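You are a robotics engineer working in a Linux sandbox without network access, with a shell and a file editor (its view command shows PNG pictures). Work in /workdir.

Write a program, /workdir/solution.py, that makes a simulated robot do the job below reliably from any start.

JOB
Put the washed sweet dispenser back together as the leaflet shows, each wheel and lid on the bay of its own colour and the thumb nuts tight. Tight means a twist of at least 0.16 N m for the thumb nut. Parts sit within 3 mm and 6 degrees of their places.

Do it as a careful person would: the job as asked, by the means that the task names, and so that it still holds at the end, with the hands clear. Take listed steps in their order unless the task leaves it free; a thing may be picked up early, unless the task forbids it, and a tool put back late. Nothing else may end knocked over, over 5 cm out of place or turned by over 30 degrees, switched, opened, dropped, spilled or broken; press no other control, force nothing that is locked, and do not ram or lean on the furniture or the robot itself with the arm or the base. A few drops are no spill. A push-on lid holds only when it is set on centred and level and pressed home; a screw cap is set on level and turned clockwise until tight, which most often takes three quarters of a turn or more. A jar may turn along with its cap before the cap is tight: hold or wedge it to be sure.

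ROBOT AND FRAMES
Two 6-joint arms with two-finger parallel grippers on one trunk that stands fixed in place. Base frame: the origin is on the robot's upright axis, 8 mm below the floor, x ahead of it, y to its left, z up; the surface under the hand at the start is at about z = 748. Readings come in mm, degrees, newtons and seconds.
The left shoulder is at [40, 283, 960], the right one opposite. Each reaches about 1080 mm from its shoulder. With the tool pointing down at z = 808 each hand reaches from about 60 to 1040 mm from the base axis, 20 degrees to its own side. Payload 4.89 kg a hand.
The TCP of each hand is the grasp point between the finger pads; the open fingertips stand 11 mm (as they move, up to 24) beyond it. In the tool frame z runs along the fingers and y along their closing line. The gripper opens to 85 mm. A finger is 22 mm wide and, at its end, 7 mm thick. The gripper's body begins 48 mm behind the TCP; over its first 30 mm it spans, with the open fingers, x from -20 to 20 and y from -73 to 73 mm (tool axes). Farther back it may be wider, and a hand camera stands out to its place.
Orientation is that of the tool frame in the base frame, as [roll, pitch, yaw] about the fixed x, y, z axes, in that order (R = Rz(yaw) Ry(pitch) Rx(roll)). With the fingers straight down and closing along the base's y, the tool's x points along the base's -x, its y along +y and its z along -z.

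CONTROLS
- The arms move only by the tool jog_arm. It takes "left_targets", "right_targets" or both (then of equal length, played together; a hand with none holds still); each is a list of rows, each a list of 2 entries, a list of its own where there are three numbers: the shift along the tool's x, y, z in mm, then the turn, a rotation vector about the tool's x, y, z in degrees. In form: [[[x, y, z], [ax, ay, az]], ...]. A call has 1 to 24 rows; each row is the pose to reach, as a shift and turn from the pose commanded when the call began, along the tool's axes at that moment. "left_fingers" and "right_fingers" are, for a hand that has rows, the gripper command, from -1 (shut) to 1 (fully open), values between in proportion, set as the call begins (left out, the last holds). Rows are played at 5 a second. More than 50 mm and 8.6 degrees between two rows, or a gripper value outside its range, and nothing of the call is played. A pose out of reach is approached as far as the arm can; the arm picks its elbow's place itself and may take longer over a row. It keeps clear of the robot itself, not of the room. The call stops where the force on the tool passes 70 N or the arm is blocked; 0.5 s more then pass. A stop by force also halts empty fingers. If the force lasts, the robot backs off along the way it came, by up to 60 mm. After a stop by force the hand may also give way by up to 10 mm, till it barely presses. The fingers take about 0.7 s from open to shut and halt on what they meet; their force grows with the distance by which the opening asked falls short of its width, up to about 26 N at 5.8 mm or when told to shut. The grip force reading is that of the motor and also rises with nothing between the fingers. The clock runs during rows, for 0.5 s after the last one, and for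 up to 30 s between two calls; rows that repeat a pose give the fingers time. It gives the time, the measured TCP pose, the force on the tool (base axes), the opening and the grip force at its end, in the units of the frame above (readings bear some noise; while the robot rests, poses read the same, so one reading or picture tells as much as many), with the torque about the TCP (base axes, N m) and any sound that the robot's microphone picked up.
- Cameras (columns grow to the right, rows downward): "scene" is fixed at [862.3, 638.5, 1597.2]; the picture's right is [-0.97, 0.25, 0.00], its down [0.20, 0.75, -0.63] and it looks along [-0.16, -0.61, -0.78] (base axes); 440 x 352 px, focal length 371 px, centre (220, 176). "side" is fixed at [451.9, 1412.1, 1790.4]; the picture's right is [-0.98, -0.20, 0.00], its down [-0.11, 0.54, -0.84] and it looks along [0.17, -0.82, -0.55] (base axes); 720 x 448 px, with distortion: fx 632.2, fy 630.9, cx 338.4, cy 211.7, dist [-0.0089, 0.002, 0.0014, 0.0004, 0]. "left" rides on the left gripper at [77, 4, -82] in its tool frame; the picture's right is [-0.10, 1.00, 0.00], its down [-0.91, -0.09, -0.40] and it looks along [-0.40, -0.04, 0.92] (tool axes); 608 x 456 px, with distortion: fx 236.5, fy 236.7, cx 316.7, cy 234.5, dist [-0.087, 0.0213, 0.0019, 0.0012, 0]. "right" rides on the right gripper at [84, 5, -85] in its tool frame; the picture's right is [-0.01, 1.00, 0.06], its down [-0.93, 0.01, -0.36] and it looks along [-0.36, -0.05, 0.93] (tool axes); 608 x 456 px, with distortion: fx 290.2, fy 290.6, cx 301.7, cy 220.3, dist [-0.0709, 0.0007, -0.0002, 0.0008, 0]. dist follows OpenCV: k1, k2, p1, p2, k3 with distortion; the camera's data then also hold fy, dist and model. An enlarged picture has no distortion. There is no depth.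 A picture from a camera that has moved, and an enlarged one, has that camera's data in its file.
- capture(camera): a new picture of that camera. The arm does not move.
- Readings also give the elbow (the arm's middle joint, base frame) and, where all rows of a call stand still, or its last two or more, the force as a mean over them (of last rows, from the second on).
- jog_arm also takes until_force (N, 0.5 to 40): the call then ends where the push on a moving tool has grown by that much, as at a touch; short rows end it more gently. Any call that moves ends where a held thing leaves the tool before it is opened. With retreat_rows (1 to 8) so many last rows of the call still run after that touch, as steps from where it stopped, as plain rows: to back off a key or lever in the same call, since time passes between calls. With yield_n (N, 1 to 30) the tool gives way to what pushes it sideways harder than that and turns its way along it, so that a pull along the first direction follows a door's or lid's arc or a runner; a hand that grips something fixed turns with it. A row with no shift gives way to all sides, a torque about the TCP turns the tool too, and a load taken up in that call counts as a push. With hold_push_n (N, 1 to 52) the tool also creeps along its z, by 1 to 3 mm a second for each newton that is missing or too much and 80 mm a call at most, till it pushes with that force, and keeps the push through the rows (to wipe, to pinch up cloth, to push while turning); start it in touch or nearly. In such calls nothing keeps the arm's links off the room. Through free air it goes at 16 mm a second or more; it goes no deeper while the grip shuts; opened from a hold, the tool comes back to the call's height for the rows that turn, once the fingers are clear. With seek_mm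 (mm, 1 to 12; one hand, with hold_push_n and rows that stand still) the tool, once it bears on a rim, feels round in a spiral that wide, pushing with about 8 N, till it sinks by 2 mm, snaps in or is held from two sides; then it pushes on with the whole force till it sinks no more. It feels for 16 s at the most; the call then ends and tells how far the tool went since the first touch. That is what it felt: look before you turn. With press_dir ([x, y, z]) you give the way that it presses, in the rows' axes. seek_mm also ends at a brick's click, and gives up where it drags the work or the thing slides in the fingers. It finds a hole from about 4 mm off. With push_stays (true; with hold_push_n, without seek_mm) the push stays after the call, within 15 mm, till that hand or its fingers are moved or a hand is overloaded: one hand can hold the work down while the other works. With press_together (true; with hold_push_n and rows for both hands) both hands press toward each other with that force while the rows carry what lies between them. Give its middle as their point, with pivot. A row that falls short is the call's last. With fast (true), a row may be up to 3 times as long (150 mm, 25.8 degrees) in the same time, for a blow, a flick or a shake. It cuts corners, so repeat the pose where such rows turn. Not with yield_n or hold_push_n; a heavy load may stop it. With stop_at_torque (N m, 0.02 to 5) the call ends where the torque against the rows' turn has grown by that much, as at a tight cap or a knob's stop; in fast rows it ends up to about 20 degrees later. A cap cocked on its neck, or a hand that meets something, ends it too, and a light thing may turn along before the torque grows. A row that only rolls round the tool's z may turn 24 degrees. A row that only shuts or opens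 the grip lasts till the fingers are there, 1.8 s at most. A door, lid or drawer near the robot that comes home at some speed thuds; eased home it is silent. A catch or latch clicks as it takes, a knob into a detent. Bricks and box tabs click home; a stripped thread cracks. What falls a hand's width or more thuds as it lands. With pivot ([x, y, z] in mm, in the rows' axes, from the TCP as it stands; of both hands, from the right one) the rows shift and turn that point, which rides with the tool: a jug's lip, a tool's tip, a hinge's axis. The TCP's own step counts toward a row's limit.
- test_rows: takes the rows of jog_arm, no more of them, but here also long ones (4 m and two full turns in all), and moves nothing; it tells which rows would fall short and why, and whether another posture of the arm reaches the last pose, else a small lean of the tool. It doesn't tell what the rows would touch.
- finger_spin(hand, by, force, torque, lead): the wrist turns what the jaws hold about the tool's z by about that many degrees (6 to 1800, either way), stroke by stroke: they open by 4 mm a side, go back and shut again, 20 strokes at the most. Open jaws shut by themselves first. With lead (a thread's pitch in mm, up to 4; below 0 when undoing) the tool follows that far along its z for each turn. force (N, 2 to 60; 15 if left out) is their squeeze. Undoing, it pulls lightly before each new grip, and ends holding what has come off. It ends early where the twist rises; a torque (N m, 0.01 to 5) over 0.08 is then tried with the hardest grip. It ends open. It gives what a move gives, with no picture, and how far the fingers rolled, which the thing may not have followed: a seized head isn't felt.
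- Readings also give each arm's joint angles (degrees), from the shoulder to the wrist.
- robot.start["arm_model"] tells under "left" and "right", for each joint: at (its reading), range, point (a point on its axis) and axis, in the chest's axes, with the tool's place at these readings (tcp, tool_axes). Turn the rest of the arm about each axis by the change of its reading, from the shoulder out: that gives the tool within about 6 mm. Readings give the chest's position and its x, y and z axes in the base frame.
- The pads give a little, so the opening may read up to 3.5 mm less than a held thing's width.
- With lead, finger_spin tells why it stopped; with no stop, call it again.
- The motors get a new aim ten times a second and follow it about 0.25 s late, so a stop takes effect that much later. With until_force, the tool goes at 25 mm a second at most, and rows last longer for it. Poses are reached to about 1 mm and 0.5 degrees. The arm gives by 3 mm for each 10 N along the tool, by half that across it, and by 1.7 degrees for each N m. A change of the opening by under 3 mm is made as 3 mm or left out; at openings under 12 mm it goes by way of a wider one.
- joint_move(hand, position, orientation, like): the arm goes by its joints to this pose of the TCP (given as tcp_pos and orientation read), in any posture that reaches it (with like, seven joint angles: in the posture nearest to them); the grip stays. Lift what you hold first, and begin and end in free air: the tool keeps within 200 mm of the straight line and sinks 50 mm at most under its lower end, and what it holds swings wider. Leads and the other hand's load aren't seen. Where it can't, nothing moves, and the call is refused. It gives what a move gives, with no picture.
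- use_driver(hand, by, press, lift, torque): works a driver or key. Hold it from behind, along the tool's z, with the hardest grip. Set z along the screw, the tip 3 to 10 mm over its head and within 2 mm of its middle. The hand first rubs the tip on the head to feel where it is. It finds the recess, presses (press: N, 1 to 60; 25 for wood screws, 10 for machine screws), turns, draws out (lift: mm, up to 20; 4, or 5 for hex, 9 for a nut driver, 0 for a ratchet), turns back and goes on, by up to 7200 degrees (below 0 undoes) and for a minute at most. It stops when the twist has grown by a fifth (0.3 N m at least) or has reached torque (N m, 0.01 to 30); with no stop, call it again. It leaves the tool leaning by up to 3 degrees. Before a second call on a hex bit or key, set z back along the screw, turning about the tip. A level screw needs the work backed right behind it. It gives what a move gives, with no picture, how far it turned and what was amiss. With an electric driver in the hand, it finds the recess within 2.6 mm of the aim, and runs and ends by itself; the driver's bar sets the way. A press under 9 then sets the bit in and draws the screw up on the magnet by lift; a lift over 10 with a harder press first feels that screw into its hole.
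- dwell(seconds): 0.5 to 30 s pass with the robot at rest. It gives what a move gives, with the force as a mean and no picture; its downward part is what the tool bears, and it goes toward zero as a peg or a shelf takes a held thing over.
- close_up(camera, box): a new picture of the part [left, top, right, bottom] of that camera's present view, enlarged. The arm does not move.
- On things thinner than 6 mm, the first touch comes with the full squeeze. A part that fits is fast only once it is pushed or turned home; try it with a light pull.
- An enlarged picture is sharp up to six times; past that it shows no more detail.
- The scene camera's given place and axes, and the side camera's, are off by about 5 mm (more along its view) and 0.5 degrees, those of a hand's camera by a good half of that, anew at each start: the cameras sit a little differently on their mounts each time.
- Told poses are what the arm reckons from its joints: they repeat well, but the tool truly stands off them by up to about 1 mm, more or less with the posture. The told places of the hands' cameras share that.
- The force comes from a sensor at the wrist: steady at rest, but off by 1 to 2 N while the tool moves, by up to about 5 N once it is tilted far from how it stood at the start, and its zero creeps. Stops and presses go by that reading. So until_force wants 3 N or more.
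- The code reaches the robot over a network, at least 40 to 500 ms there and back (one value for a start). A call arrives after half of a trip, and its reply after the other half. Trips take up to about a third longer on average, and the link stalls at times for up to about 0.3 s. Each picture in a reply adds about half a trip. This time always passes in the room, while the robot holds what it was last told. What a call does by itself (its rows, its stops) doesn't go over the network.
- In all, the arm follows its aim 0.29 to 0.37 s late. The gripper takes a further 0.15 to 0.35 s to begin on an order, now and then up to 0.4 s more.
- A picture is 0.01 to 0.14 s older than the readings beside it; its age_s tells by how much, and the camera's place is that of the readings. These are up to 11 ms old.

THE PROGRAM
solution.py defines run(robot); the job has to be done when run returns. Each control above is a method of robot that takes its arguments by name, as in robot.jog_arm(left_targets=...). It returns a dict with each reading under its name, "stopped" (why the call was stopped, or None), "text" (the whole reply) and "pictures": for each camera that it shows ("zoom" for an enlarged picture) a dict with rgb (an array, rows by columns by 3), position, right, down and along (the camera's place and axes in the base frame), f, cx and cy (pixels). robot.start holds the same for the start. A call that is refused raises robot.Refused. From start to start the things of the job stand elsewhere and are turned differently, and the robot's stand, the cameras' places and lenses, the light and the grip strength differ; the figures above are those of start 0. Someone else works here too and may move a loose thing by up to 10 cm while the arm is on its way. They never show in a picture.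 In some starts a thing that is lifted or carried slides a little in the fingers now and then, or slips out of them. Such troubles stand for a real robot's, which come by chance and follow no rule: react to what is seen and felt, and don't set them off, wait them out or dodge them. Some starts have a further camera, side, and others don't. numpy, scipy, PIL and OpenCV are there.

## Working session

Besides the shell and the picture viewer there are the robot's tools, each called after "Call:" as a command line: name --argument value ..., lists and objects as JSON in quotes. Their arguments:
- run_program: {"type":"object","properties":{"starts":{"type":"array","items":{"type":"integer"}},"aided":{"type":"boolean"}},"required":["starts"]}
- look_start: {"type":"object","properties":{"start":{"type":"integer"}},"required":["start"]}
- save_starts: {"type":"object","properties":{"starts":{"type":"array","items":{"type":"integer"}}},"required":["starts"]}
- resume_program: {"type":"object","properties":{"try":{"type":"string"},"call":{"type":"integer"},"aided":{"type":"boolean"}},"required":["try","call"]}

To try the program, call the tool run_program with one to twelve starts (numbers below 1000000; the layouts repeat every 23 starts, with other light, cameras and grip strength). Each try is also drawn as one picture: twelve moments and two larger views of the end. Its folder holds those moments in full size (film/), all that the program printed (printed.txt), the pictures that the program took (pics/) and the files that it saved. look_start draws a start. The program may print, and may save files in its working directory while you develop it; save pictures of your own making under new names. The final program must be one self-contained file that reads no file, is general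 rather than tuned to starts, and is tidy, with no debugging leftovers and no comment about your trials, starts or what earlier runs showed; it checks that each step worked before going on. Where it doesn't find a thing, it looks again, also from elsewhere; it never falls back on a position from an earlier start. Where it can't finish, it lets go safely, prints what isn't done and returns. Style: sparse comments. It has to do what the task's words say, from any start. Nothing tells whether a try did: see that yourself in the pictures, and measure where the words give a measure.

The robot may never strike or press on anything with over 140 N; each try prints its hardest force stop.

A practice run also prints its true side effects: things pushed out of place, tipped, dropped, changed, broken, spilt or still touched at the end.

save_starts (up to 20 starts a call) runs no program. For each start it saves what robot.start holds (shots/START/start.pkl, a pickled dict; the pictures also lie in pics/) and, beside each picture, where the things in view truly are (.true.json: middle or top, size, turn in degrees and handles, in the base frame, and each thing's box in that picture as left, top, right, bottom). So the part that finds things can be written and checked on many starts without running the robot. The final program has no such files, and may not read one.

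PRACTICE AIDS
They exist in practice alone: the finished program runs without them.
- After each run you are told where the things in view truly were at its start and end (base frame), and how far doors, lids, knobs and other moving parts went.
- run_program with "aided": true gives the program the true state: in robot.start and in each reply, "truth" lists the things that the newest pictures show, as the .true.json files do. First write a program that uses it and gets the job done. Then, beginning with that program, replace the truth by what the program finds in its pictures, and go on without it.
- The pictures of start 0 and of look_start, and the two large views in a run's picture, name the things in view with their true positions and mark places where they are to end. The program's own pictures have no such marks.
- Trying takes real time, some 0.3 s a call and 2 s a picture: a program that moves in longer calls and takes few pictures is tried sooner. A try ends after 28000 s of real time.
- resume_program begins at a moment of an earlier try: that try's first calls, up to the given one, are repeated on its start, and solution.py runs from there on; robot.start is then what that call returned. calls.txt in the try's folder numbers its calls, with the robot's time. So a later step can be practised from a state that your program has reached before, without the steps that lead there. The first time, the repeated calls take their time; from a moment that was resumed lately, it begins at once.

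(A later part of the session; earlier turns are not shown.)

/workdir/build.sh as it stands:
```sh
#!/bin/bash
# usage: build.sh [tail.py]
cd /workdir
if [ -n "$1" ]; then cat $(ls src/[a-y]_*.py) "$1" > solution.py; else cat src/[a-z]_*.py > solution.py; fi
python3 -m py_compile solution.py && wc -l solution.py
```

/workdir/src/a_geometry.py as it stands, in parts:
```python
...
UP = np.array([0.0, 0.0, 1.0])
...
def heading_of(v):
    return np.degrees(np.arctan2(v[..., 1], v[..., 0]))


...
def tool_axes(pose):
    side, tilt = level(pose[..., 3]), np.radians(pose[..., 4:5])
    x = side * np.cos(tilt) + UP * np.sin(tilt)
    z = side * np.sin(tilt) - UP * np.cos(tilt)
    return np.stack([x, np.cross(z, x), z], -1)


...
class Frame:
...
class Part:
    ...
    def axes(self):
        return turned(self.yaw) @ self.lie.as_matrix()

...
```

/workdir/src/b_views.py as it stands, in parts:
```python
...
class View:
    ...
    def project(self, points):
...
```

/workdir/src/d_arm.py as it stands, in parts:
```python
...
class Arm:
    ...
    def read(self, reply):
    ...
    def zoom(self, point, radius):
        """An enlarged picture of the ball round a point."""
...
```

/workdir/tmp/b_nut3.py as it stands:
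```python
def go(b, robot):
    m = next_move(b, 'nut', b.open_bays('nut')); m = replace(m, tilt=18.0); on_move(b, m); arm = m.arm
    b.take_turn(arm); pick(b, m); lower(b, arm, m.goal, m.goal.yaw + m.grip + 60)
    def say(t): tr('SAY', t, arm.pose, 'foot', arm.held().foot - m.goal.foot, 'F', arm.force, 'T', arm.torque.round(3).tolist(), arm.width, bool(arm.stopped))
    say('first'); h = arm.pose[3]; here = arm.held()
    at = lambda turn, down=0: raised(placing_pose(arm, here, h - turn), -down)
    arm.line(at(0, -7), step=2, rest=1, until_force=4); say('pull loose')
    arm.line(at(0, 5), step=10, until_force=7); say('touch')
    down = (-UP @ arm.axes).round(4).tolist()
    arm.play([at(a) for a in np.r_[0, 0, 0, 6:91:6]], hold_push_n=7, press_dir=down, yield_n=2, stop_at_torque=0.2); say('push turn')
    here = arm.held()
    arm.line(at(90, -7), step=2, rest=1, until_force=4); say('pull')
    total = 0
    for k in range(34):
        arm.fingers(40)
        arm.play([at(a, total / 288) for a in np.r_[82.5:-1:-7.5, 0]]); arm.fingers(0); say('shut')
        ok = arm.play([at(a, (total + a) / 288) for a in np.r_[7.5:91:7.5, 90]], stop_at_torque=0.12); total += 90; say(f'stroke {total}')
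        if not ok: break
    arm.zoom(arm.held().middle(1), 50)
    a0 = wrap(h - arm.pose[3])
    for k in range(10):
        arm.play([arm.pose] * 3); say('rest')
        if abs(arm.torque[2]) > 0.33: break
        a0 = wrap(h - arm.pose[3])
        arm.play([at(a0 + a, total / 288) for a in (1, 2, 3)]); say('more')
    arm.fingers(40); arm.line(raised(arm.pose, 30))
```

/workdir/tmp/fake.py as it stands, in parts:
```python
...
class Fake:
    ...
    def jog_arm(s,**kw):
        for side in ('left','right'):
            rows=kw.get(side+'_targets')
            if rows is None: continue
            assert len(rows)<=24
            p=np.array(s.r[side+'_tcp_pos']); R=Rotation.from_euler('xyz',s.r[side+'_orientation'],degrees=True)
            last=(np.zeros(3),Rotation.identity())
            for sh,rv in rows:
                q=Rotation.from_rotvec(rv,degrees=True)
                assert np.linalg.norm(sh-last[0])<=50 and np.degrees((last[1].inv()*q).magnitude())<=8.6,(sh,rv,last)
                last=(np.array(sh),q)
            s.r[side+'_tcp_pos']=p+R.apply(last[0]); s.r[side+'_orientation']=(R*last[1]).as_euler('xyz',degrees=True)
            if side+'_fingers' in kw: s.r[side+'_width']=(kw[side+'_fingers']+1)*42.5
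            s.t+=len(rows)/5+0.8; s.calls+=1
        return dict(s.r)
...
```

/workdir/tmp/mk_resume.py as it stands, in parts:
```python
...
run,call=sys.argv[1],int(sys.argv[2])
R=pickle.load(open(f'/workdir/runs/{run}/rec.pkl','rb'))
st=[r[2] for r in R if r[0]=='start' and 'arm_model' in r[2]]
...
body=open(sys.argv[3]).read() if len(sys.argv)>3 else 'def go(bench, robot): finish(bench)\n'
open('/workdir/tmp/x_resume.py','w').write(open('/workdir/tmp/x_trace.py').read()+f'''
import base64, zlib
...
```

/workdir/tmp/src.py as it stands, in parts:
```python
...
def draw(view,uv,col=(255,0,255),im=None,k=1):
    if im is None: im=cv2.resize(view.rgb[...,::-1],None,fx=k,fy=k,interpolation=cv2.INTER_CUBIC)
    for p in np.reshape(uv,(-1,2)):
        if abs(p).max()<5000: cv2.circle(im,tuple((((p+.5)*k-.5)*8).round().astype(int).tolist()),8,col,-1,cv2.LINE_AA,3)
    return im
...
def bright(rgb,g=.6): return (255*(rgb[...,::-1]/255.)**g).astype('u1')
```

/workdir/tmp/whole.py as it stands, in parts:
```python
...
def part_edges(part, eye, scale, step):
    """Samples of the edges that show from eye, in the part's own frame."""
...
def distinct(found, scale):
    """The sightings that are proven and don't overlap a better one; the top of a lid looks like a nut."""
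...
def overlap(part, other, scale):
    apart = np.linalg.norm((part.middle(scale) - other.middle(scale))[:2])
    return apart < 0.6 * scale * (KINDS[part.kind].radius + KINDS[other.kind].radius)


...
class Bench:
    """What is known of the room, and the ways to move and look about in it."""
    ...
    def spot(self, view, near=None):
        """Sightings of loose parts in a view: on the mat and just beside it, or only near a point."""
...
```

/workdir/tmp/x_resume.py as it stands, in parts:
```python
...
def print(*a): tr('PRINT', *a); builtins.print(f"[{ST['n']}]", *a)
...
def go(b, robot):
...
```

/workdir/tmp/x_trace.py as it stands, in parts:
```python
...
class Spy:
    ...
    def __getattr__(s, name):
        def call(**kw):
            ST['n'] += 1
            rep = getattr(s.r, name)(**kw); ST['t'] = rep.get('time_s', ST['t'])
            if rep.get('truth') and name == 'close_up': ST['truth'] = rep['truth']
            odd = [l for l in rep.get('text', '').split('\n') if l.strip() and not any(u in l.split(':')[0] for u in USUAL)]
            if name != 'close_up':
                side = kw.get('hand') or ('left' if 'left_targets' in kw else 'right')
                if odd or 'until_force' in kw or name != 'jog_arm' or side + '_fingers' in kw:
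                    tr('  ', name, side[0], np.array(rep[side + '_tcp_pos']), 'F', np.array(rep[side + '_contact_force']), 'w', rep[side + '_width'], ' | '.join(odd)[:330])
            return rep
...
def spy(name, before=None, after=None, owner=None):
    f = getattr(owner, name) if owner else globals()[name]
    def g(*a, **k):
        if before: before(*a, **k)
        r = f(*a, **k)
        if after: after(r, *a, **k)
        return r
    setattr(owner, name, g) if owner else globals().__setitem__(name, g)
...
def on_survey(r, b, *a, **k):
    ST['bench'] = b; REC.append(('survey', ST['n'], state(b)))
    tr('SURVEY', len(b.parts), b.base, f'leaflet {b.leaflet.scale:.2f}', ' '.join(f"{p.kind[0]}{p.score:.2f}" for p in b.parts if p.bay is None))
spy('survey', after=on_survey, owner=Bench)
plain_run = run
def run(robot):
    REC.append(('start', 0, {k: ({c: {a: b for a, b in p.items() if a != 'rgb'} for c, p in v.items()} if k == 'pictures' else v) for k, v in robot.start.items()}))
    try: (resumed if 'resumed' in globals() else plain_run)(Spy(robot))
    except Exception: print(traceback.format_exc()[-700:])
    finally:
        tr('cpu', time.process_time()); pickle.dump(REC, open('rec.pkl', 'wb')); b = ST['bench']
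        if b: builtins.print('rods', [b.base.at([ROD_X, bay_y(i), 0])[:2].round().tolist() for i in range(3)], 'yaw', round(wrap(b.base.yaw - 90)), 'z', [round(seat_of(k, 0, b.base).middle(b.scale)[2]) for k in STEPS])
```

```bash
cd /workdir; grep -E "SAY|PRINT" runs/017_start2/trace.txt | cut -c1-200 | awk 'NR<16 || NR>46'; grep stopped runs/017_start2/trace.txt | cut -c1-300
```

```text
[418 1166s] PRINT                               ~~~~~^^^^^^^^^^^^^^^^^^^^^^^^^^^^^^^^^^^^^^^^^^
```

```bash
cd /workdir && sed -i 's/tilt=18.0/tilt=-18.0/' tmp/b_nut3.py && python3 tmp/mk_resume.py 014_start2 410 tmp/b_nut3.py; grep -h "joints allow" runs/014_start2/trace.txt | head -5 | cut -c1-250; python3 -c "
import pickle; s=pickle.load(open('shots/2/start.pkl','rb')); print(s['arm_model']['left'])"
```

```text
1553 solution.py
state of ('move', 410)
[1 2s]    jog_arm r [ 509.6 -375.  1090.2] F [ 0.4  0.  -0.3] w 85.2 right joints allow a turn about the tool's z of: [180.0, -160.0]
[2 3s]    jog_arm l [ 552.4   95.2 1090. ] F [-0.1  0.  -0.6] w 85.2 left joints allow a turn about the tool's z of: [190.0, -150.0]
[3 6s]    jog_arm r [ 330.4 -545.5 1174.6] F [ 0.4  0.8 -0.8] w 85.2 right joints allow a turn about the tool's z of: [220.0, -120.0]
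[4 12s]    jog_arm l [ 562.5  -87.3 1047.5] F [-0.2  0.8 -0.2] w 85.2 left joints allow a turn about the tool's z of: [90.0, -260.0]
[5 14s]    jog_arm l [ 564.1 -109.4 1042.9] F [-0.3  0.4 -0.3] w 85.2 left joints allow a turn about the tool's z of: [70.0, -270.0]
{'at': [20.3, 11.73, 0.0, 86.46, 98.17, 90.05, 20.35], 'range': [[-170.0, 170.0], [-95.0, 112.0], [0.0, 0.0], [2.0, 164.0], [-66.0, 273.0], [-170.0, 170.0], [-175.0, 175.0]], 'point': [[60.0, 420.0, 0.0], [12.1, 290.6, 0.0], [12.1, 290.6, 0.0], [138.6, 383.4, 416.1], [502.5, 248.8, 360.3], [458.4, 129.7, 360.3], [552.2, 95.1, 260.2]], 'axis': [[0.0, 0.0, -1.0], [0.347, 0.9379, 0.0], [0.0, 0.0, 0.0], [0.347, 0.9379, 0.0], [-0.347, -0.9379, 0.0], [0.9379, -0.347, -0.0004], [0.0001, -0.0009, 1.0]], 'slides': [False, False, False, False, False, False, False], 'tcp': [552.2, 95.2, 118.2], 'tool_axes': [[-1.0, -0.0008, 0.0001], [-0.0008, 1.0, 0.0009], [-0.0001, 0.0009, -1.0]]}
```

Call:
resume_program --try "014_start2" --call 410

```text
start 2: the program ran to its end; ended at 1528 s after 171 calls; force stops 0; side effects: none; picture: runs/018_start2/film.png
truly, at the start (base frame, mm): catch cup middle [386.0, -6.0, 760.0], turned 76.0 degrees; spout middle [744.0, 92.0, 758.0], turned -154.0 degrees; portion wheel middle [846.0, 106.0, 751.0], turned -167.0 degrees; hopper middle [828.0, -204.0, 787.0], turned 55.0 degrees; hopper lid middle [815.0, -82.0, 754.0], turned 128.0 degrees; catch cup middle [835.0, 24.0, 760.0], turned 176.0 degrees; spout middle [429.0, -235.0, 758.0], turned -13.0 degrees; portion wheel middle [403.0, -117.0, 751.0], turned -7.0 degrees; hopper middle [715.0, -248.0, 787.0], turned -69.0 degrees; hopper lid middle [928.0, -1.0, 754.0], turned -49.0 degrees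; catch cup middle [650.0, 67.0, 760.0], turned 68.0 degrees; spout middle [352.0, -200.0, 758.0], turned 4.0 degrees; portion wheel middle [614.0, -239.0, 751.0], turned -125.0 degrees; hopper middle [972.0, -128.0, 787.0], turned 56.0 degrees; hopper lid middle [551.0, 63.0, 754.0], turned 14.0 degrees; thumb nut middle [763.0, 40.0, 750.0], turned 64.0 degrees
truly, at the end (base frame, mm): catch cup middle [516.0, -74.0, 768.0], turned 76.0 degrees; spout middle [699.0, -60.0, 811.0], turned -170.0 degrees; portion wheel middle [709.0, -117.0, 841.0], turned -170.0 degrees; hopper middle [620.0, -133.0, 896.0], turned 56.0 degrees; hopper lid middle [709.0, -117.0, 947.0], turned 128.0 degrees; catch cup middle [695.0, -40.0, 768.0], turned 178.0 degrees; spout middle [520.0, -92.0, 811.0], turned -170.0 degrees; portion wheel middle [620.0, -134.0, 841.0], turned -170.0 degrees; hopper middle [531.0, -149.0, 896.0], turned -69.0 degrees; hopper lid middle [620.0, -133.0, 947.0], turned -48.0 degrees; catch cup middle [606.0, -56.0, 768.0], turned 69.0 degrees; spout middle [609.0, -76.0, 811.0], turned -170.0 degrees; portion wheel middle [530.0, -149.0, 841.0], turned -49.0 degrees; hopper middle [710.0, -117.0, 896.0], turned 82.0 degrees; hopper lid middle [531.0, -150.0, 947.0], turned 14.0 degrees; thumb nut middle [763.0, 40.0, 750.0], turned 64.0 degrees
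rods [[709.0, -118.0], [619.0, -134.0], [530.0, -150.0]] yaw -170 z [768, 811, 840, 895, 946, 967]
```

```bash
cd /workdir; grep -E "SAY|PRINT" runs/018_start2/trace.txt | cut -c1-200 | awk 'NR<16 || NR>46'; grep stopped runs/018_start2/trace.txt | cut -c1-300
```

```text
[424 1178s] SAY first [ 704.3 -117.3  997.   180.2  -17.6] foot [-0.3 -0.2  9.5] F [0.4 0.  0.7] T [-0.06, 0.01, -0.01] 29.6 True
[425 1179s] SAY pull loose [ 704.5 -117.3  997.2  180.1  -17.5] foot [-0.2 -0.2  9.6] F [ 0.7  0.  -0.4] T [-0.02, 0.15, -0.02] 29.6 True
[426 1181s] SAY touch [ 704.4 -117.3  997.   180.7  -17.6] foot [-0.2 -0.1  9.5] F [ 0.5 -0.4  0.5] T [0.02, 0.11, -0.01] 29.6 True
[427 1185s] SAY push turn [ 709.8 -111.9  996.4   89.8  -17.7] foot [0.6 0.6 8.9] F [3.8 0.1 6.4] T [0.01, 0.12, 0.04] 29.6 False
[428 1187s] SAY pull [ 709.8 -112.   996.5   90.   -17.4] foot [0.6 0.6 8.9] F [ 1.2 -0.5 -0.9] T [0.09, 0.11, -0.02] 29.6 True
[432 1195s] SAY shut [ 705.7 -117.3  996.6  180.2  -17.3] foot [ 0.9 -0.2  9. ] F [ 1.4 -4.   0.1] T [-0.19, 0.16, -0.05] 29.6 False
[433 1199s] SAY stroke 90 [ 709.4 -113.4  996.2   90.2  -17.7] foot [ 0.2 -0.9  8.7] F [ 2.1 -8.3 -0.5] T [-0.15, 0.09, -0.01] 29.6 False
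[437 1207s] SAY shut [ 705.4 -117.3  995.5  180.3  -17.6] foot [ 0.8 -0.2  8. ] F [ 1.3 -2.7  0.2] T [-0.25, 0.22, -0.03] 29.6 False
[438 1211s] SAY stroke 180 [ 709.5 -113.2  995.3   90.4  -17.5] foot [ 0.3 -0.6  7.7] F [ 2.  -5.6  0. ] T [0.01, 0.07, 0.0] 29.6 False
[442 1219s] SAY shut [ 705.  -117.5  996.7  180.   -17.7] foot [ 0.4 -0.4  9.2] F [ 1.  -2.6 -0.1] T [-0.12, 0.1, -0.03] 29.6 False
[443 1222s] SAY stroke 270 [ 709.5 -112.6  996.3   90.6  -17.7] foot [ 0.4 -0.1  8.8] F [ 2.3 -4.6  0.2] T [-0.05, 0.13, -0.01] 29.6 False
[447 1231s] SAY shut [ 705.8 -117.3  993.9  179.8  -17.4] foot [ 1.1 -0.3  6.3] F [ 2.1 -5.4 -0.2] T [-0.13, 0.14, -0.03] 29.6 False
[448 1234s] SAY stroke 360 [ 709.7 -113.2  993.7   90.5  -17.6] foot [ 0.6 -0.7  6.2] F [ 3.6 -9.9 -4.8] T [-0.29, 0.07, 0.01] 29.6 False
[452 1243s] SAY shut [ 705.3 -117.2  994.7  179.9  -17.4] foot [ 0.6 -0.2  7.1] F [ 0.  -2.  -0.4] T [-0.1, 0.18, -0.04] 30.0 False
[453 1246s] SAY stroke 450 [ 709.4 -113.   994.6   90.3  -17.5] foot [ 0.2 -0.4  7. ] F [ 1.  -6.2 -0.3] T [0.0, 0.08, -0.01] 30.0 False
[533 1436s] SAY stroke 1890 [ 709.4 -112.2  990.7   90.7  -17.5] foot [0.3 0.4 3.1] F [ 0.5 -9.5  0.2] T [-0.18, 0.16, -0.02] 29.6 False
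[537 1445s] SAY shut [ 705.1 -116.7  988.9  179.9  -17.5] foot [0.4 0.4 1.3] F [ 0.  -8.9  1. ] T [-0.36, 0.24, -0.08] 29.6 False
[538 1448s] SAY stroke 1980 [ 709.6 -112.   988.8   90.4  -17.5] foot [0.3 0.6 1.2] F [  0. -10.   0.] T [-0.16, 0.04, 0.02] 29.6 False
[542 1457s] SAY shut [ 705.4 -116.7  990.2  180.   -17.3] foot [0.6 0.4 2.6] F [0.5 0.5 0.1] T [0.02, 0.12, -0.01] 29.6 False
[543 1461s] SAY stroke 2070 [ 709.5 -112.4  989.4   90.3  -17.3] foot [0.3 0.3 1.8] F [ 1.2 -0.4  2.4] T [0.03, -0.01, 0.04] 29.6 False
[547 1469s] SAY shut [ 705.2 -116.8  989.5  180.4  -17.5] foot [0.5 0.4 1.9] F [ 0.4 -0.1 -0.1] T [-0.12, 0.15, -0.01] 29.6 False
[548 1473s] SAY stroke 2160 [ 709.5 -112.3  988.9   89.9  -17.5] foot [0.3 0.3 1.3] F [ 0.5 -3.1 -0.2] T [0.0, 0.05, 0.0] 29.6 False
[552 1481s] SAY shut [ 706.  -116.8  988.4  180.2  -17.4] foot [1.3 0.3 0.8] F [ 0.2 -1.2  0. ] T [-0.08, 0.05, -0.02] 29.6 False
[553 1484s] SAY stroke 2250 [ 709.3 -113.   988.1   90.2  -17.5] foot [ 0.1 -0.4  0.5] F [ 1.9 -6.  -0.3] T [-0.01, 0.06, 0.0] 29.6 False
[557 1493s] SAY shut [ 705.8 -116.6  990.3  180.1  -17.5] foot [1.1 0.4 2.7] F [ 1.2 -3.2 -0.3] T [-0.14, 0.1, -0.04] 29.6 False
[558 1495s] SAY stroke 2340 [ 706.5 -114.1  990.   141.7  -17.9] foot [1.  0.1 2.5] F [-0.7 -0.8 -0.4] T [-0.04, 0.12, -0.18] 29.6 True
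[560 1497s] SAY rest [ 706.5 -114.2  990.   141.7  -17.9] foot [ 1.  -0.   2.5] F [0.6 0.  0.1] T [-0.02, 0.14, -0.15] 29.6 False
[561 1498s] SAY more [ 706.6 -114.   989.9  139.   -17.8] foot [ 0.9 -0.   2.4] F [ 0.9 -2.4  3.5] T [-0.07, 0.06, 0.15] 29.6 False
[562 1500s] SAY rest [ 706.6 -114.   989.9  139.1  -17.8] foot [0.9 0.  2.4] F [ 1.3 -2.   3.6] T [-0.19, 0.13, 0.03] 29.6 False
[563 1501s] SAY more [ 706.6 -113.9  989.8  136.4  -17.7] foot [0.8 0.1 2.3] F [ 4.  -3.6  4.9] T [-0.21, 0.07, 0.19] 29.6 False
[564 1503s] SAY rest [ 706.6 -113.9  989.8  136.3  -17.7] foot [0.8 0.1 2.3] F [ 3.9 -3.6  4.8] T [-0.17, 0.05, 0.18] 29.6 False
[565 1504s] SAY more [ 706.8 -113.7  989.8  133.2  -17.8] foot [0.8 0.  2.3] F [ 4.  -6.1  8.4] T [-0.13, -0.02, 0.22] 30.0 False
[566 1506s] SAY rest [ 706.8 -113.7  989.8  133.2  -17.8] foot [0.8 0.  2.3] F [ 3.9 -5.9  8.4] T [-0.17, -0.03, 0.2] 30.0 False
[567 1507s] SAY more [ 707.3 -113.6  989.7  130.3  -17.2] foot [0.9 0.1 2.1] F [ 2.3 -6.9  9.5] T [-0.11, -0.17, 0.26] 30.0 False
[568 1508s] SAY rest [ 707.3 -113.6  989.7  130.2  -17.3] foot [0.9 0.1 2.1] F [ 2.6 -7.   9.2] T [-0.13, -0.07, 0.26] 30.0 False
[569 1510s] SAY more [ 707.2 -113.2  989.5  127.5  -17.9] foot [0.8 0.1 2. ] F [ 3.9 -8.7 11. ] T [-0.22, 0.05, 0.27] 30.0 False
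[570 1511s] SAY rest [ 707.2 -113.3  989.5  127.3  -17.8] foot [0.8 0.1 2. ] F [ 3.6 -8.6 10.9] T [-0.31, 0.03, 0.26] 30.0 False
[571 1513s] SAY more [ 707.4 -113.2  989.4  124.6  -17.4] foot [0.8 0.3 1.8] F [ 2.6 -8.4 12.7] T [-0.27, 0.0, 0.29] 30.0 False
[572 1514s] SAY rest [ 707.3 -113.1  989.4  124.5  -17.5] foot [0.7 0.3 1.8] F [ 3.1 -8.7 12.8] T [-0.23, -0.03, 0.27] 30.0 False
[573 1516s] SAY more [ 707.2 -113.   989.1  121.8  -17.4] foot [0.3 0.3 1.5] F [ 2.5 -7.2 15.5] T [-0.26, -0.02, 0.29] 30.0 False
[574 1517s] SAY rest [ 707.2 -112.9  989.1  121.8  -17.4] foot [0.3 0.4 1.5] F [ 2.6 -7.3 15.2] T [-0.26, -0.01, 0.27] 30.0 False
[575 1519s] SAY more [ 707.  -111.2  985.   118.6  -17.2] foot [-0.1  2.1 -2.6] F [-0.1 -5.3 10.4] T [-0.02, -0.03, 0.34] 30.4 False
[576 1520s] SAY rest [ 707.  -111.2  985.   118.6  -17.2] foot [-0.1  2.1 -2.6] F [ 0.1 -5.4 10.1] T [-0.01, -0.03, 0.32] 30.4 False
[577 1522s] SAY more [ 707.2 -111.2  984.6  115.4  -16.9] foot [-0.1  2.1 -3. ] F [-2.5 -2.6  4.2] T [-0.05, 0.05, 0.35] 31.2 False
[578 1523s] SAY rest [ 707.2 -111.1  984.6  115.3  -17. ] foot [-0.1  2.2 -3. ] F [-2.8 -2.   4.5] T [0.01, 0.06, 0.22] 31.2 False
[579 1524s] SAY more [ 707.6 -111.8  984.7  112.8  -16.9] foot [-0.1  1.3 -2.9] F [-2.6 -0.3 -3. ] T [0.09, 0.09, 0.26] 31.2 False
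[424 1178s]    jog_arm l [ 704.3 -117.3  997. ] F [0.4 0.  0.7] w 29.6 stopped in row 4 (left hand): the force on the tool changed by as much as was asked; the commanded pose now lies on the row's line, as far along as the tool got
[425 1179s]    jog_arm l [ 704.5 -117.3  997.2] F [ 0.7  0.  -0.4] w 29.6 stopped in row 3 (left hand): the force on the tool changed by as much as was asked; the commanded pose now lies on the row's line, as far along as the tool got
[426 1181s]    jog_arm l [ 704.4 -117.3  997. ] F [ 0.5 -0.4  0.5] w 29.6 stopped in row 1 (left hand): the force on the tool changed by as much as was asked; the commanded pose now lies on the row's line, as far along as the tool got
[428 1187s]    jog_arm l [ 709.8 -112.   996.5] F [ 1.2 -0.5 -0.9] w 29.6 stopped in row 4 (left hand): the force on the tool changed by as much as was asked; the commanded pose now lies on the row's line, as far along as the tool got
[558 1495s]    jog_arm l [ 706.5 -114.1  990. ] F [-0.7 -0.8 -0.4] w 29.6 stopped in row 7 (left hand): the torque grew by the amount asked; the commanded pose is now the measured one
```

```bash
cd /workdir
for s in 3 7 10 13; do echo == $s; grep -E "PRINT|SURVEY" -B1 runs/014_start$s/trace.txt | grep -v "^--" | cut -c1-260 | head -14; done; cat runs/014_start3/pics/$(ls runs/014_start3/pics | grep json | tail -1); ls runs/014_start3/pics | grep png | tr '\n' ' ' | cut -c1-900; grep close_up runs/014_start3/calls.txt | cut -d' ' -f1 | tr '\n' ' '| cut -c1-300
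```

```text
== 3
[48 113s]    jog_arm r [ 621.3 -703.  1106.4] F [ 0.2  0.7 -0.5] w 85.2 right joints allow a turn about the tool's z of: [330.0, -10.0]
[49 113s] SURVEY 18 Frame(origin=array([ 648.5, -391.8,  734. ]), yaw=np.float64(318.9066897946562), scale=np.float64(0.9625847706934602)) leaflet 1.03 s0.84 c0.75 c0.74 h0.60 c0.72 h0.59 w0.89 l0.93 h0.55 l0.93 w0.87 s0.75 w0.86 l0.91 s0.71 n0.89 n0.84 n0.84
[101 260s]    jog_arm r [ 504.5 -331.7  865.3] F [0.1 0.7 0. ] w 37.9 right joints allow a turn about the tool's z of: [150.0, -190.0]
[102 260s] PRINT Looking again: a spout has been moved.
[118 291s]    jog_arm r [ 637.9 -755.8 1106.2] F [-0.6  1.  -0.3] w 37.9 right joints allow a turn about the tool's z of: [80.0, -260.0]
[119 291s] SURVEY 18 Frame(origin=array([ 648.5, -391.8,  734. ]), yaw=np.float64(318.9066897946562), scale=np.float64(0.9625847706934602)) leaflet 1.03 h0.62 s0.81 l0.95 w0.88 h0.56 w0.88 h0.55 s0.75 s0.75 w0.87 l0.92 l0.91 n0.84 n0.75 n0.73
[121 314s]    jog_arm r [ 504.4 -332.2  866.7] F [0.5 0.4 0. ] w 37.9 right joints allow a turn about the tool's z of: [150.0, -190.0]
[122 314s] PRINT Looking again: a spout has been moved.
[138 345s]    jog_arm r [ 637.4 -755.3 1106.5] F [0.1 0.8 0. ] w 37.9 right joints allow a turn about the tool's z of: [80.0, -260.0]
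[139 345s] SURVEY 18 Frame(origin=array([ 648.5, -391.8,  734. ]), yaw=np.float64(318.9066897946562), scale=np.float64(0.9625847706934602)) leaflet 1.03 h0.62 s0.81 h0.58 s0.77 l0.94 w0.88 w0.88 h0.55 s0.75 w0.87 l0.92 l0.91 n0.83 n0.75 n0.73
[157 400s]    jog_arm r [ 559.7 -337.5  867.3] F [ 0.4  0.2 -0.2] w 37.2 right joints allow a turn about the tool's z of: [140.0, -200.0]
[158 400s] PRINT Looking again: a spout has been moved.
[174 432s]    jog_arm r [ 637.4 -755.3 1106.8] F [-0.5  1.7  0.2] w 37.2 right joints allow a turn about the tool's z of: [80.0, -260.0]
[175 432s] SURVEY 18 Frame(origin=array([ 648.5, -391.8,  734. ]), yaw=np.float64(318.9066897946562), scale=np.float64(0.9625847706934602)) leaflet 1.03 h0.62 s0.80 h0.57 l0.95 w0.88 s0.76 h0.56 w0.88 l0.92 w0.86 l0.92 n0.83 n0.76 n0.74
== 7
[47 119s]    jog_arm r [ 612.7 -681.7 1095.6] F [ 1.   1.  -0.2] w 85.1 right joints allow a turn about the tool's z of: [330.0, -20.0]
[48 119s] SURVEY 18 Frame(origin=array([ 610. , -428.2,  732.3]), yaw=np.float64(342.35942944755607), scale=np.float64(1.0132815765173309)) leaflet 1.09 w0.92 w0.91 h0.58 h0.58 c0.70 w0.88 s0.73 h0.53 l0.90 s0.72 c0.63 s0.68 c0.61 l0.84 l0.83 n0.88 n0.80 n0.79
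[69 196s]   seen cup 0.04 [5.8 5.5 0. ] 
[69 196s] PRINT Looking again: the cup is not where it was.
[85 231s]    jog_arm r [ 547.2 -670.7 1102.3] F [ 0.9  0.1 -1.2] w 64.1 right joints allow a turn about the tool's z of: [120.0, -220.0]
[86 231s] SURVEY 18 Frame(origin=array([ 610. , -428.2,  732.3]), yaw=np.float64(342.35942944755607), scale=np.float64(1.0132815765173309)) leaflet 1.09 s0.83 s0.81 w0.93 h0.60 c0.73 c0.70 s0.77 l0.92 w0.84 h0.51 h0.51 w0.82 l0.85 l0.82 n0.95 n0.92 n0.86
[135 373s]    jog_arm r [ 548.5 -286.7  866.2] F [ 0.4 -0.1  0.4] w 38.4 right joints allow a turn about the tool's z of: [130.0, -210.0]
[136 373s] PRINT Looking again: a spout has been moved.
[152 408s]    jog_arm r [ 547.5 -670.5 1102.1] F [ 0.3  0.4 -0.2] w 38.4 right joints allow a turn about the tool's z of: [120.0, -220.0]
[153 408s] SURVEY 18 Frame(origin=array([ 610. , -428.2,  732.3]), yaw=np.float64(342.35942944755607), scale=np.float64(1.0132815765173309)) leaflet 1.09 s0.81 w0.92 h0.60 l0.92 h0.52 w0.82 h0.50 w0.82 s0.67 l0.83 l0.81 n0.95 n0.91 n0.85
[154 430s]    jog_arm r [ 548.2 -285.9  864. ] F [-0.1  0.2  0.3] w 38.4 right joints allow a turn about the tool's z of: [130.0, -210.0]
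[155 430s] PRINT Looking again: a spout has been moved.
[171 464s]    jog_arm r [ 547.2 -670.7 1101.7] F [0.2 0.5 0.4] w 38.4 right joints allow a turn about the tool's z of: [120.0, -220.0]
[172 464s] SURVEY 18 Frame(origin=array([ 610. , -428.2,  732.3]), yaw=np.float64(342.35942944755607), scale=np.float64(1.0132815765173309)) leaflet 1.09 s0.82 w0.92 h0.60 h0.54 l0.92 h0.50 w0.82 w0.82 s0.67 l0.84 l0.80 n0.94 n0.91 n0.86
== 10
[47 105s]    jog_arm r [ 389.5 -217.7 1111.1] F [0.3 0.2 0.1] w 85.1 right joints allow a turn about the tool's z of: [310.0, -30.0]
[48 105s] SURVEY 18 Frame(origin=array([655.3,  37.4, 741.1]), yaw=np.float64(283.46454523103876), scale=np.float64(0.9254813055748958)) leaflet 1.02 h0.70 c0.80 h0.66 s0.82 s0.81 w0.93 c0.72 s0.78 w0.89 w0.88 l0.93 h0.55 l0.92 c0.66 l0.86 n0.92 n0.89 n0.88
[188 443s]   seen wheel 0.03 [ 2.9 -1.3  0. ] 
[188 443s] PRINT Looking again: the wheel is not where it was.
[207 483s]    jog_arm r [ 409.6 -266.5 1111.6] F [0.9 0.8 0.4] w 30.4 right joints allow a turn about the tool's z of: [30.0, -310.0]
[208 483s] SURVEY 18 Frame(origin=array([655.3,  37.4, 741.1]), yaw=np.float64(283.46454523103876), scale=np.float64(0.9254813055748958)) leaflet 1.02 h0.71 h0.64 h0.62 w0.94 l0.95 w0.88 l0.93 l0.87 n0.95 n0.89 n0.87
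[418 1477s]    jog_arm l [ 330.3  546.  1170.9] F [-0.4  0.3 -0.5] w 38.4 left joints allow a turn about the tool's z of: [120.0, -220.0]
[418 1477s] PRINT The dispenser is assembled.
== 13
[48 126s]    jog_arm r [ 435.7 -331.8 1106.8] F [ 0.5  0.1 -0.1] w 85.0 right joints allow a turn about the tool's z of: [310.0, -30.0]
[49 126s] SURVEY 18 Frame(origin=array([715.2, -89.8, 741.4]), yaw=np.float64(280.6659925799267), scale=np.float64(0.9344535199937722)) leaflet 1.06 s0.84 s0.83 w0.93 w0.93 c0.74 c0.73 l0.95 s0.77 w0.87 l0.93 h0.54 c0.67 h0.50 l0.86 h0.42 n0.89 n0.87 n0.79
[231 665s]    jog_arm l [ 646.  -170.6 1060.1] F [-1.  -1.2 -0.3] w 66.5 left joints allow a turn about the tool's z of: [320.0, -30.0]
[231 665s] PRINT Looking again: no grip takes a hopper to its place.
[250 711s]    jog_arm r [ 480.1 -395.6 1107.7] F [ 0.9 -0.2 -0.5] w 66.5 right joints allow a turn about the tool's z of: [50.0, -290.0]
[251 711s] SURVEY 18 Frame(origin=array([715.2, -89.8, 741.4]), yaw=np.float64(280.6659925799267), scale=np.float64(0.9344535199937722)) leaflet 1.06 l0.95 l0.94 h0.50 l0.85 n0.89 n0.88 n0.82
[251 711s] PRINT Looking again: no grip takes a hopper to its place.
[267 750s]    jog_arm r [ 479.8 -393.5 1107.3] F [ 1.2 -0.3 -0.2] w 66.5 right joints allow a turn about the tool's z of: [50.0, -290.0]
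[268 750s] SURVEY 18 Frame(origin=array([715.2, -89.8, 741.4]), yaw=np.float64(280.6659925799267), scale=np.float64(0.9344535199937722)) leaflet 1.06 l0.94 l0.94 h0.50 l0.85 n0.90 n0.88 n0.81
[268 750s] PRINT Looking again: no grip takes a hopper to its place.
[284 789s]    jog_arm r [ 480.2 -394.8 1106.6] F [ 0.8 -0.5 -0.1] w 66.5 right joints allow a turn about the tool's z of: [50.0, -290.0]
[285 789s] SURVEY 18 Frame(origin=array([715.2, -89.8, 741.4]), yaw=np.float64(280.6659925799267), scale=np.float64(0.9344535199937722)) leaflet 1.06 l0.94 l0.94 h0.49 l0.85 n0.90 n0.88 n0.82
[285 789s] PRINT Looking again: no grip takes a hopper to its place.
[301 828s]    jog_arm r [ 479.9 -393.1 1107.3] F [ 0.5  0.  -0.5] w 66.5 right joints allow a turn about the tool's z of: [50.0, -290.0]
{"position": [483.1, -289.1, 928.3], "right": [0.4535, 0.8878, -0.078], "down": [0.718, -0.3121, 0.6222], "along": [0.5281, -0.3382, -0.7789], "f": 263.4, "cx": 293.4, "cy": 247.2, "age_s": 0.05}000_left.png 000_right.png 000_scene.png 000_side.png 008_zoom.png 011_zoom.png 015_zoom.png 018_zoom.png 022_zoom.png 025_zoom.png 032_zoom.png 035_zoom.png 038_zoom.png 041_zoom.png 043_zoom.png 046_zoom.png 049_zoom.png 051_zoom.png 054_zoom.png 056_zoom.png 059_zoom.png 061_zoom.png 064_zoom.png 066_zoom.png 070_zoom.png 073_zoom.png 080_zoom.png 090_zoom.png 093_zoom.png 100_zoom.png 110_zoom.png 113_zoom.png 121_zoom.png 130_zoom.png 133_zoom.png 136_zoom.png 138_zoom.png 140_zoom.png 142_zoom.png 145_zoom.png 147_zoom.png 149_zoom.png 153_zoom.png 156_zoom.png 158_zoom.png 160_zoom.png 163_zoom.png 165_zoom.png 167_zoom.png 169_zoom.png 171_zoom.png 175_zoom.png 177_zoom.png 183_zoom.png 192_zoom.png 196_zoom.png 198_zoom.png 200_zoom.png 202_zoom.png 204_zoom.png 206_zoom.png 209_zoom.png 211_zoom.png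 214_zoom.png 217_zoom.png 219_zoom.png 221_zoom.png 223_zoom.png 225_zoom.png 2
6 8 11 13 16 18 23 25 27 29 31 33 35 37 39 41 43 45 47 49 52 54 60 68 70 76 85 87 94 102 105 107 109 111 113 115 117 119 122 125 127 129 131 133 135 137 139 142 144 150 158 161 163 165 167 169 171 173 175 177 180 182 184 186 188 190 192 194 196 199 201 203 205 207 209 211 213 215 218 220 222 224 226
```

```bash
cd /workdir && cat > tmp/rr.py <<'E'
# offline access to a recorded run
from fake import *
import re,os
class Run:
    def __init__(s,name):
        s.dir=f'/workdir/runs/{name}'; s.n=int(name.split('start')[1]); s.rec=pickle.load(open(s.dir+'/rec.pkl','rb'))
        calls=[int(l.split()[0]) for l in open(s.dir+'/calls.txt') if 'close_up' in l]
        pics=sorted(glob.glob(s.dir+'/pics/*_zoom.png'),key=lambda f:int(os.path.basename(f).split('_')[0]))
        s.pics=dict(zip(calls[-len(pics):],pics))
        st=[r[2] for r in s.rec if r[0]=='start']; s.start=st[0] if st else pickle.load(open(f'/workdir/shots/{s.n}/start.pkl','rb'))
        s.zooms={r[1]:r[2:] for r in s.rec if r[0]=='zoom'}
        s.w=[(int(m[1]),m[2],float(m[3])) for l in open(s.dir+'/trace.txt') if (m:=re.match(r'\[(\d+) \d+s\] +jog_arm (\w).* w ([\d.]+)',l))]
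    def bench(s,call):
        S=[r for r in s.rec if r[0] in('move','survey') and r[1]<=call] or [r for r in s.rec if r[0]=='survey'][:1]; S=S[-1][2]
        r=Fake.__new__(Fake); r.start=s.start; r.r={k:v for k,v in s.start.items() if k!='pictures'}; r.t=r.calls=0
        b=Bench.__new__(Bench); b.robot,b.rng=r,np.random.default_rng(0); b.arms=[Arm(r,x) for x in('right','left')]
        b.parts=[Part(**p) for p in S['parts']]; b.clutter,b.colours,b.surveyed,b.busy,b.room_views=S['clutter'],S['colours'],True,None,[]
        b.base,b.mat,b.leaflet=(Frame(*S[k]) for k in('base','mat','leaflet')); b.__dict__.update(S.get('more',{}))
        for a in b.arms:
            a.slip,base,pose,w=S['arms'][a.side]; a.base=Frame(*base); s.put(a,pose,w)
        return b
    def put(s,a,pose,w):
        r=a.robot.r; r[a.side+'_tcp_pos']=pose[:3]; r[a.side+'_orientation']=Rotation.from_matrix(tool_axes(pose)).as_euler('xyz',degrees=True); r[a.side+'_width']=w; a.read(r)
    def view(s,call,b=None):
        b=b or s.bench(call); f=s.pics[call]; p=json.load(open(f[:-3]+'json')); p['rgb']=cv2.imread(f)[...,::-1].copy()
        if call in s.zooms: side,pose,w=s.zooms[call][:3]; a=b.arms[side[0]=='l']
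        else:
            _,side,w=[x for x in s.w if x[0]<call][-1]; a=b.arms[side=='l']
            K=('right','down','along'); ax=np.stack([p[k] for k in K],1)@np.stack([a.mount[k] for k in K],1).T
            pose=np.r_[p['position']-ax@a.eye,heading_of(ax[:,1])+90,np.degrees(np.arctan2(ax[2,0],-ax[2,2]))]
        s.put(a,pose,w); a.robot.close_up=lambda camera,box: dict(pictures=dict(zoom=p)); b.busy=a
        return b,a,a.zoom(a.position,50)
def show(v,parts,scale,im=None,col=(255,0,255)):
    im=bright(v.rgb,.7).copy() if im is None else im
    for p in parts:
        e=part_edges(p,v.origin,scale,3.0)[0]@p.axes.T; draw(v,v.project(p.foot+e),col,im)
        cv2.putText(im,f'{p.kind[0]}{p.score:.2f}',tuple(v.project(p.foot).astype(int).tolist()),0,.45,(0,0,255),1)
    return im
E
python3 - <<'E'
s=open('/workdir/tmp/x_trace.py').read()
s=s.replace("plain_run = run","spy('zoom', after=lambda r, a, *k: REC.append(('zoom', ST['n'], a.side, a.pose.copy(), a.width)), owner=Arm)\nplain_run = run")
open('/workdir/tmp/x_trace.py','w').write(s)
E
cat > tmp/t1.py <<'E'
from rr import *
ims=[]
for name,call in (('014_start3',102),('014_start3',158),('014_start7',136),('014_start7',67),('014_start10',186),('014_start10',188)):
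    R=Run(name); b,a,v=R.view(call); S=distinct(b.spot(v,a.position*[1,1,0]+b.table*UP),b.scale)
    new=[p for p in S if not any(overlap(p,k,b.scale) for k in b.parts)]
    print(name,call,[(p.kind,p.foot,round(p.score,2)) for p in new])
    im=show(v,[p for p in S if p not in new],b.scale,col=(0,255,0)); ims.append(show(v,new,b.scale,im))
cv2.imwrite('tmp/o.png',np.vstack([np.hstack(ims[:3]),np.hstack(ims[3:])]))
E
python3 tmp/t1.py; grep -B3 -A3 "seen cup 0.04" runs/014_start7/trace.txt | cut -c1-150; grep "MOVE cup" runs/014_start7/trace.txt;  grep "MOVE wheel" runs/014_start10/trace.txt
```

```text
014_start3 102 [('spout', array([ 599.86, -362.15,  733.95]), np.float64(0.58))]
014_start3 158 [('spout', array([ 599.81, -361.99,  733.95]), np.float64(0.6))]
014_start7 136 [('spout', array([ 589.6 , -314.3 ,  732.29]), np.float64(0.58))]
014_start7 67 []
014_start10 186 []
014_start10 188 []
[65 184s] MOVE cup None [ 696.3 -806.4  732.3] -> 2 [ 582.3 -515.3  741.3] right grip 170.0 tilt -6.0 cost 1
[66 190s]    jog_arm r [ 694.7 -806.   874.3] F [0.4 0.4 0.6] w 64.1 right joints allow a turn about the tool's z of: [200.0, -140.0]
[68 196s]    jog_arm r [ 695.5 -806.3  803.4] F [0.8 0.4 0.3] w 64.1 right joints allow a turn about the tool's z of: [200.0, -140.0]
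[69 196s]   seen cup 0.04 [5.8 5.5 0. ] 
[69 196s] PRINT Looking again: the cup is not where it was.
[70 199s]    jog_arm r [ 695.2 -806.7  857.3] F [ 0.7 -0.2 -0.5] w 64.1 right joints allow a turn about the tool's z of: [200.0, -140.0]
[71 204s]    jog_arm r [ 379.5 -524.7 1096.9] F [-0.2  0.4 -0.5] w 64.1 right joints allow a turn about the tool's z of: [190.0, -160.0]
[48 119s] MOVE cup None [ 470.7 -650.6  732.3] -> 1 [ 610.  -428.2  741.3] right grip 160.0 tilt -6.0 cost 1
[65 184s] MOVE cup None [ 696.3 -806.4  732.3] -> 2 [ 582.3 -515.3  741.3] right grip 170.0 tilt -6.0 cost 1
[86 231s] MOVE cup None [ 641.5 -803.8  732.3] -> 2 [ 582.3 -515.3  741.3] right grip 150.0 tilt -6.0 cost 1
[102 293s] MOVE cup None [ 828.1 -168.2  732.3] -> 0 [ 637.7 -341.1  741.3] right grip 140.0 tilt -12.0 cost 1
[165 382s] MOVE wheel red [937.8 155.8 741.1] -> 0 [753.6 -12.1 823.4] left grip 290.0 tilt 30.0 cost 10
[184 435s] MOVE wheel yellow [867.   48.6 741.1] -> 1 [672.5 -31.5 823.4] left grip 260.0 tilt 30.0 cost 12
[208 483s] MOVE wheel yellow [832.4 111.  741.1] -> 1 [672.5 -31.5 823.4] left grip 320.0 tilt 30.0 cost 10
[227 542s] MOVE wheel green [ 725.8 -148.   741.1] -> None [602.  153.4 741.1] right grip 130.0 tilt 12.0 cost 14
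[246 590s] MOVE wheel green [602.  153.4 741.1] -> 2 [590.6 -51.  823.2] right grip 230.0 tilt 54.0 cost 10
```

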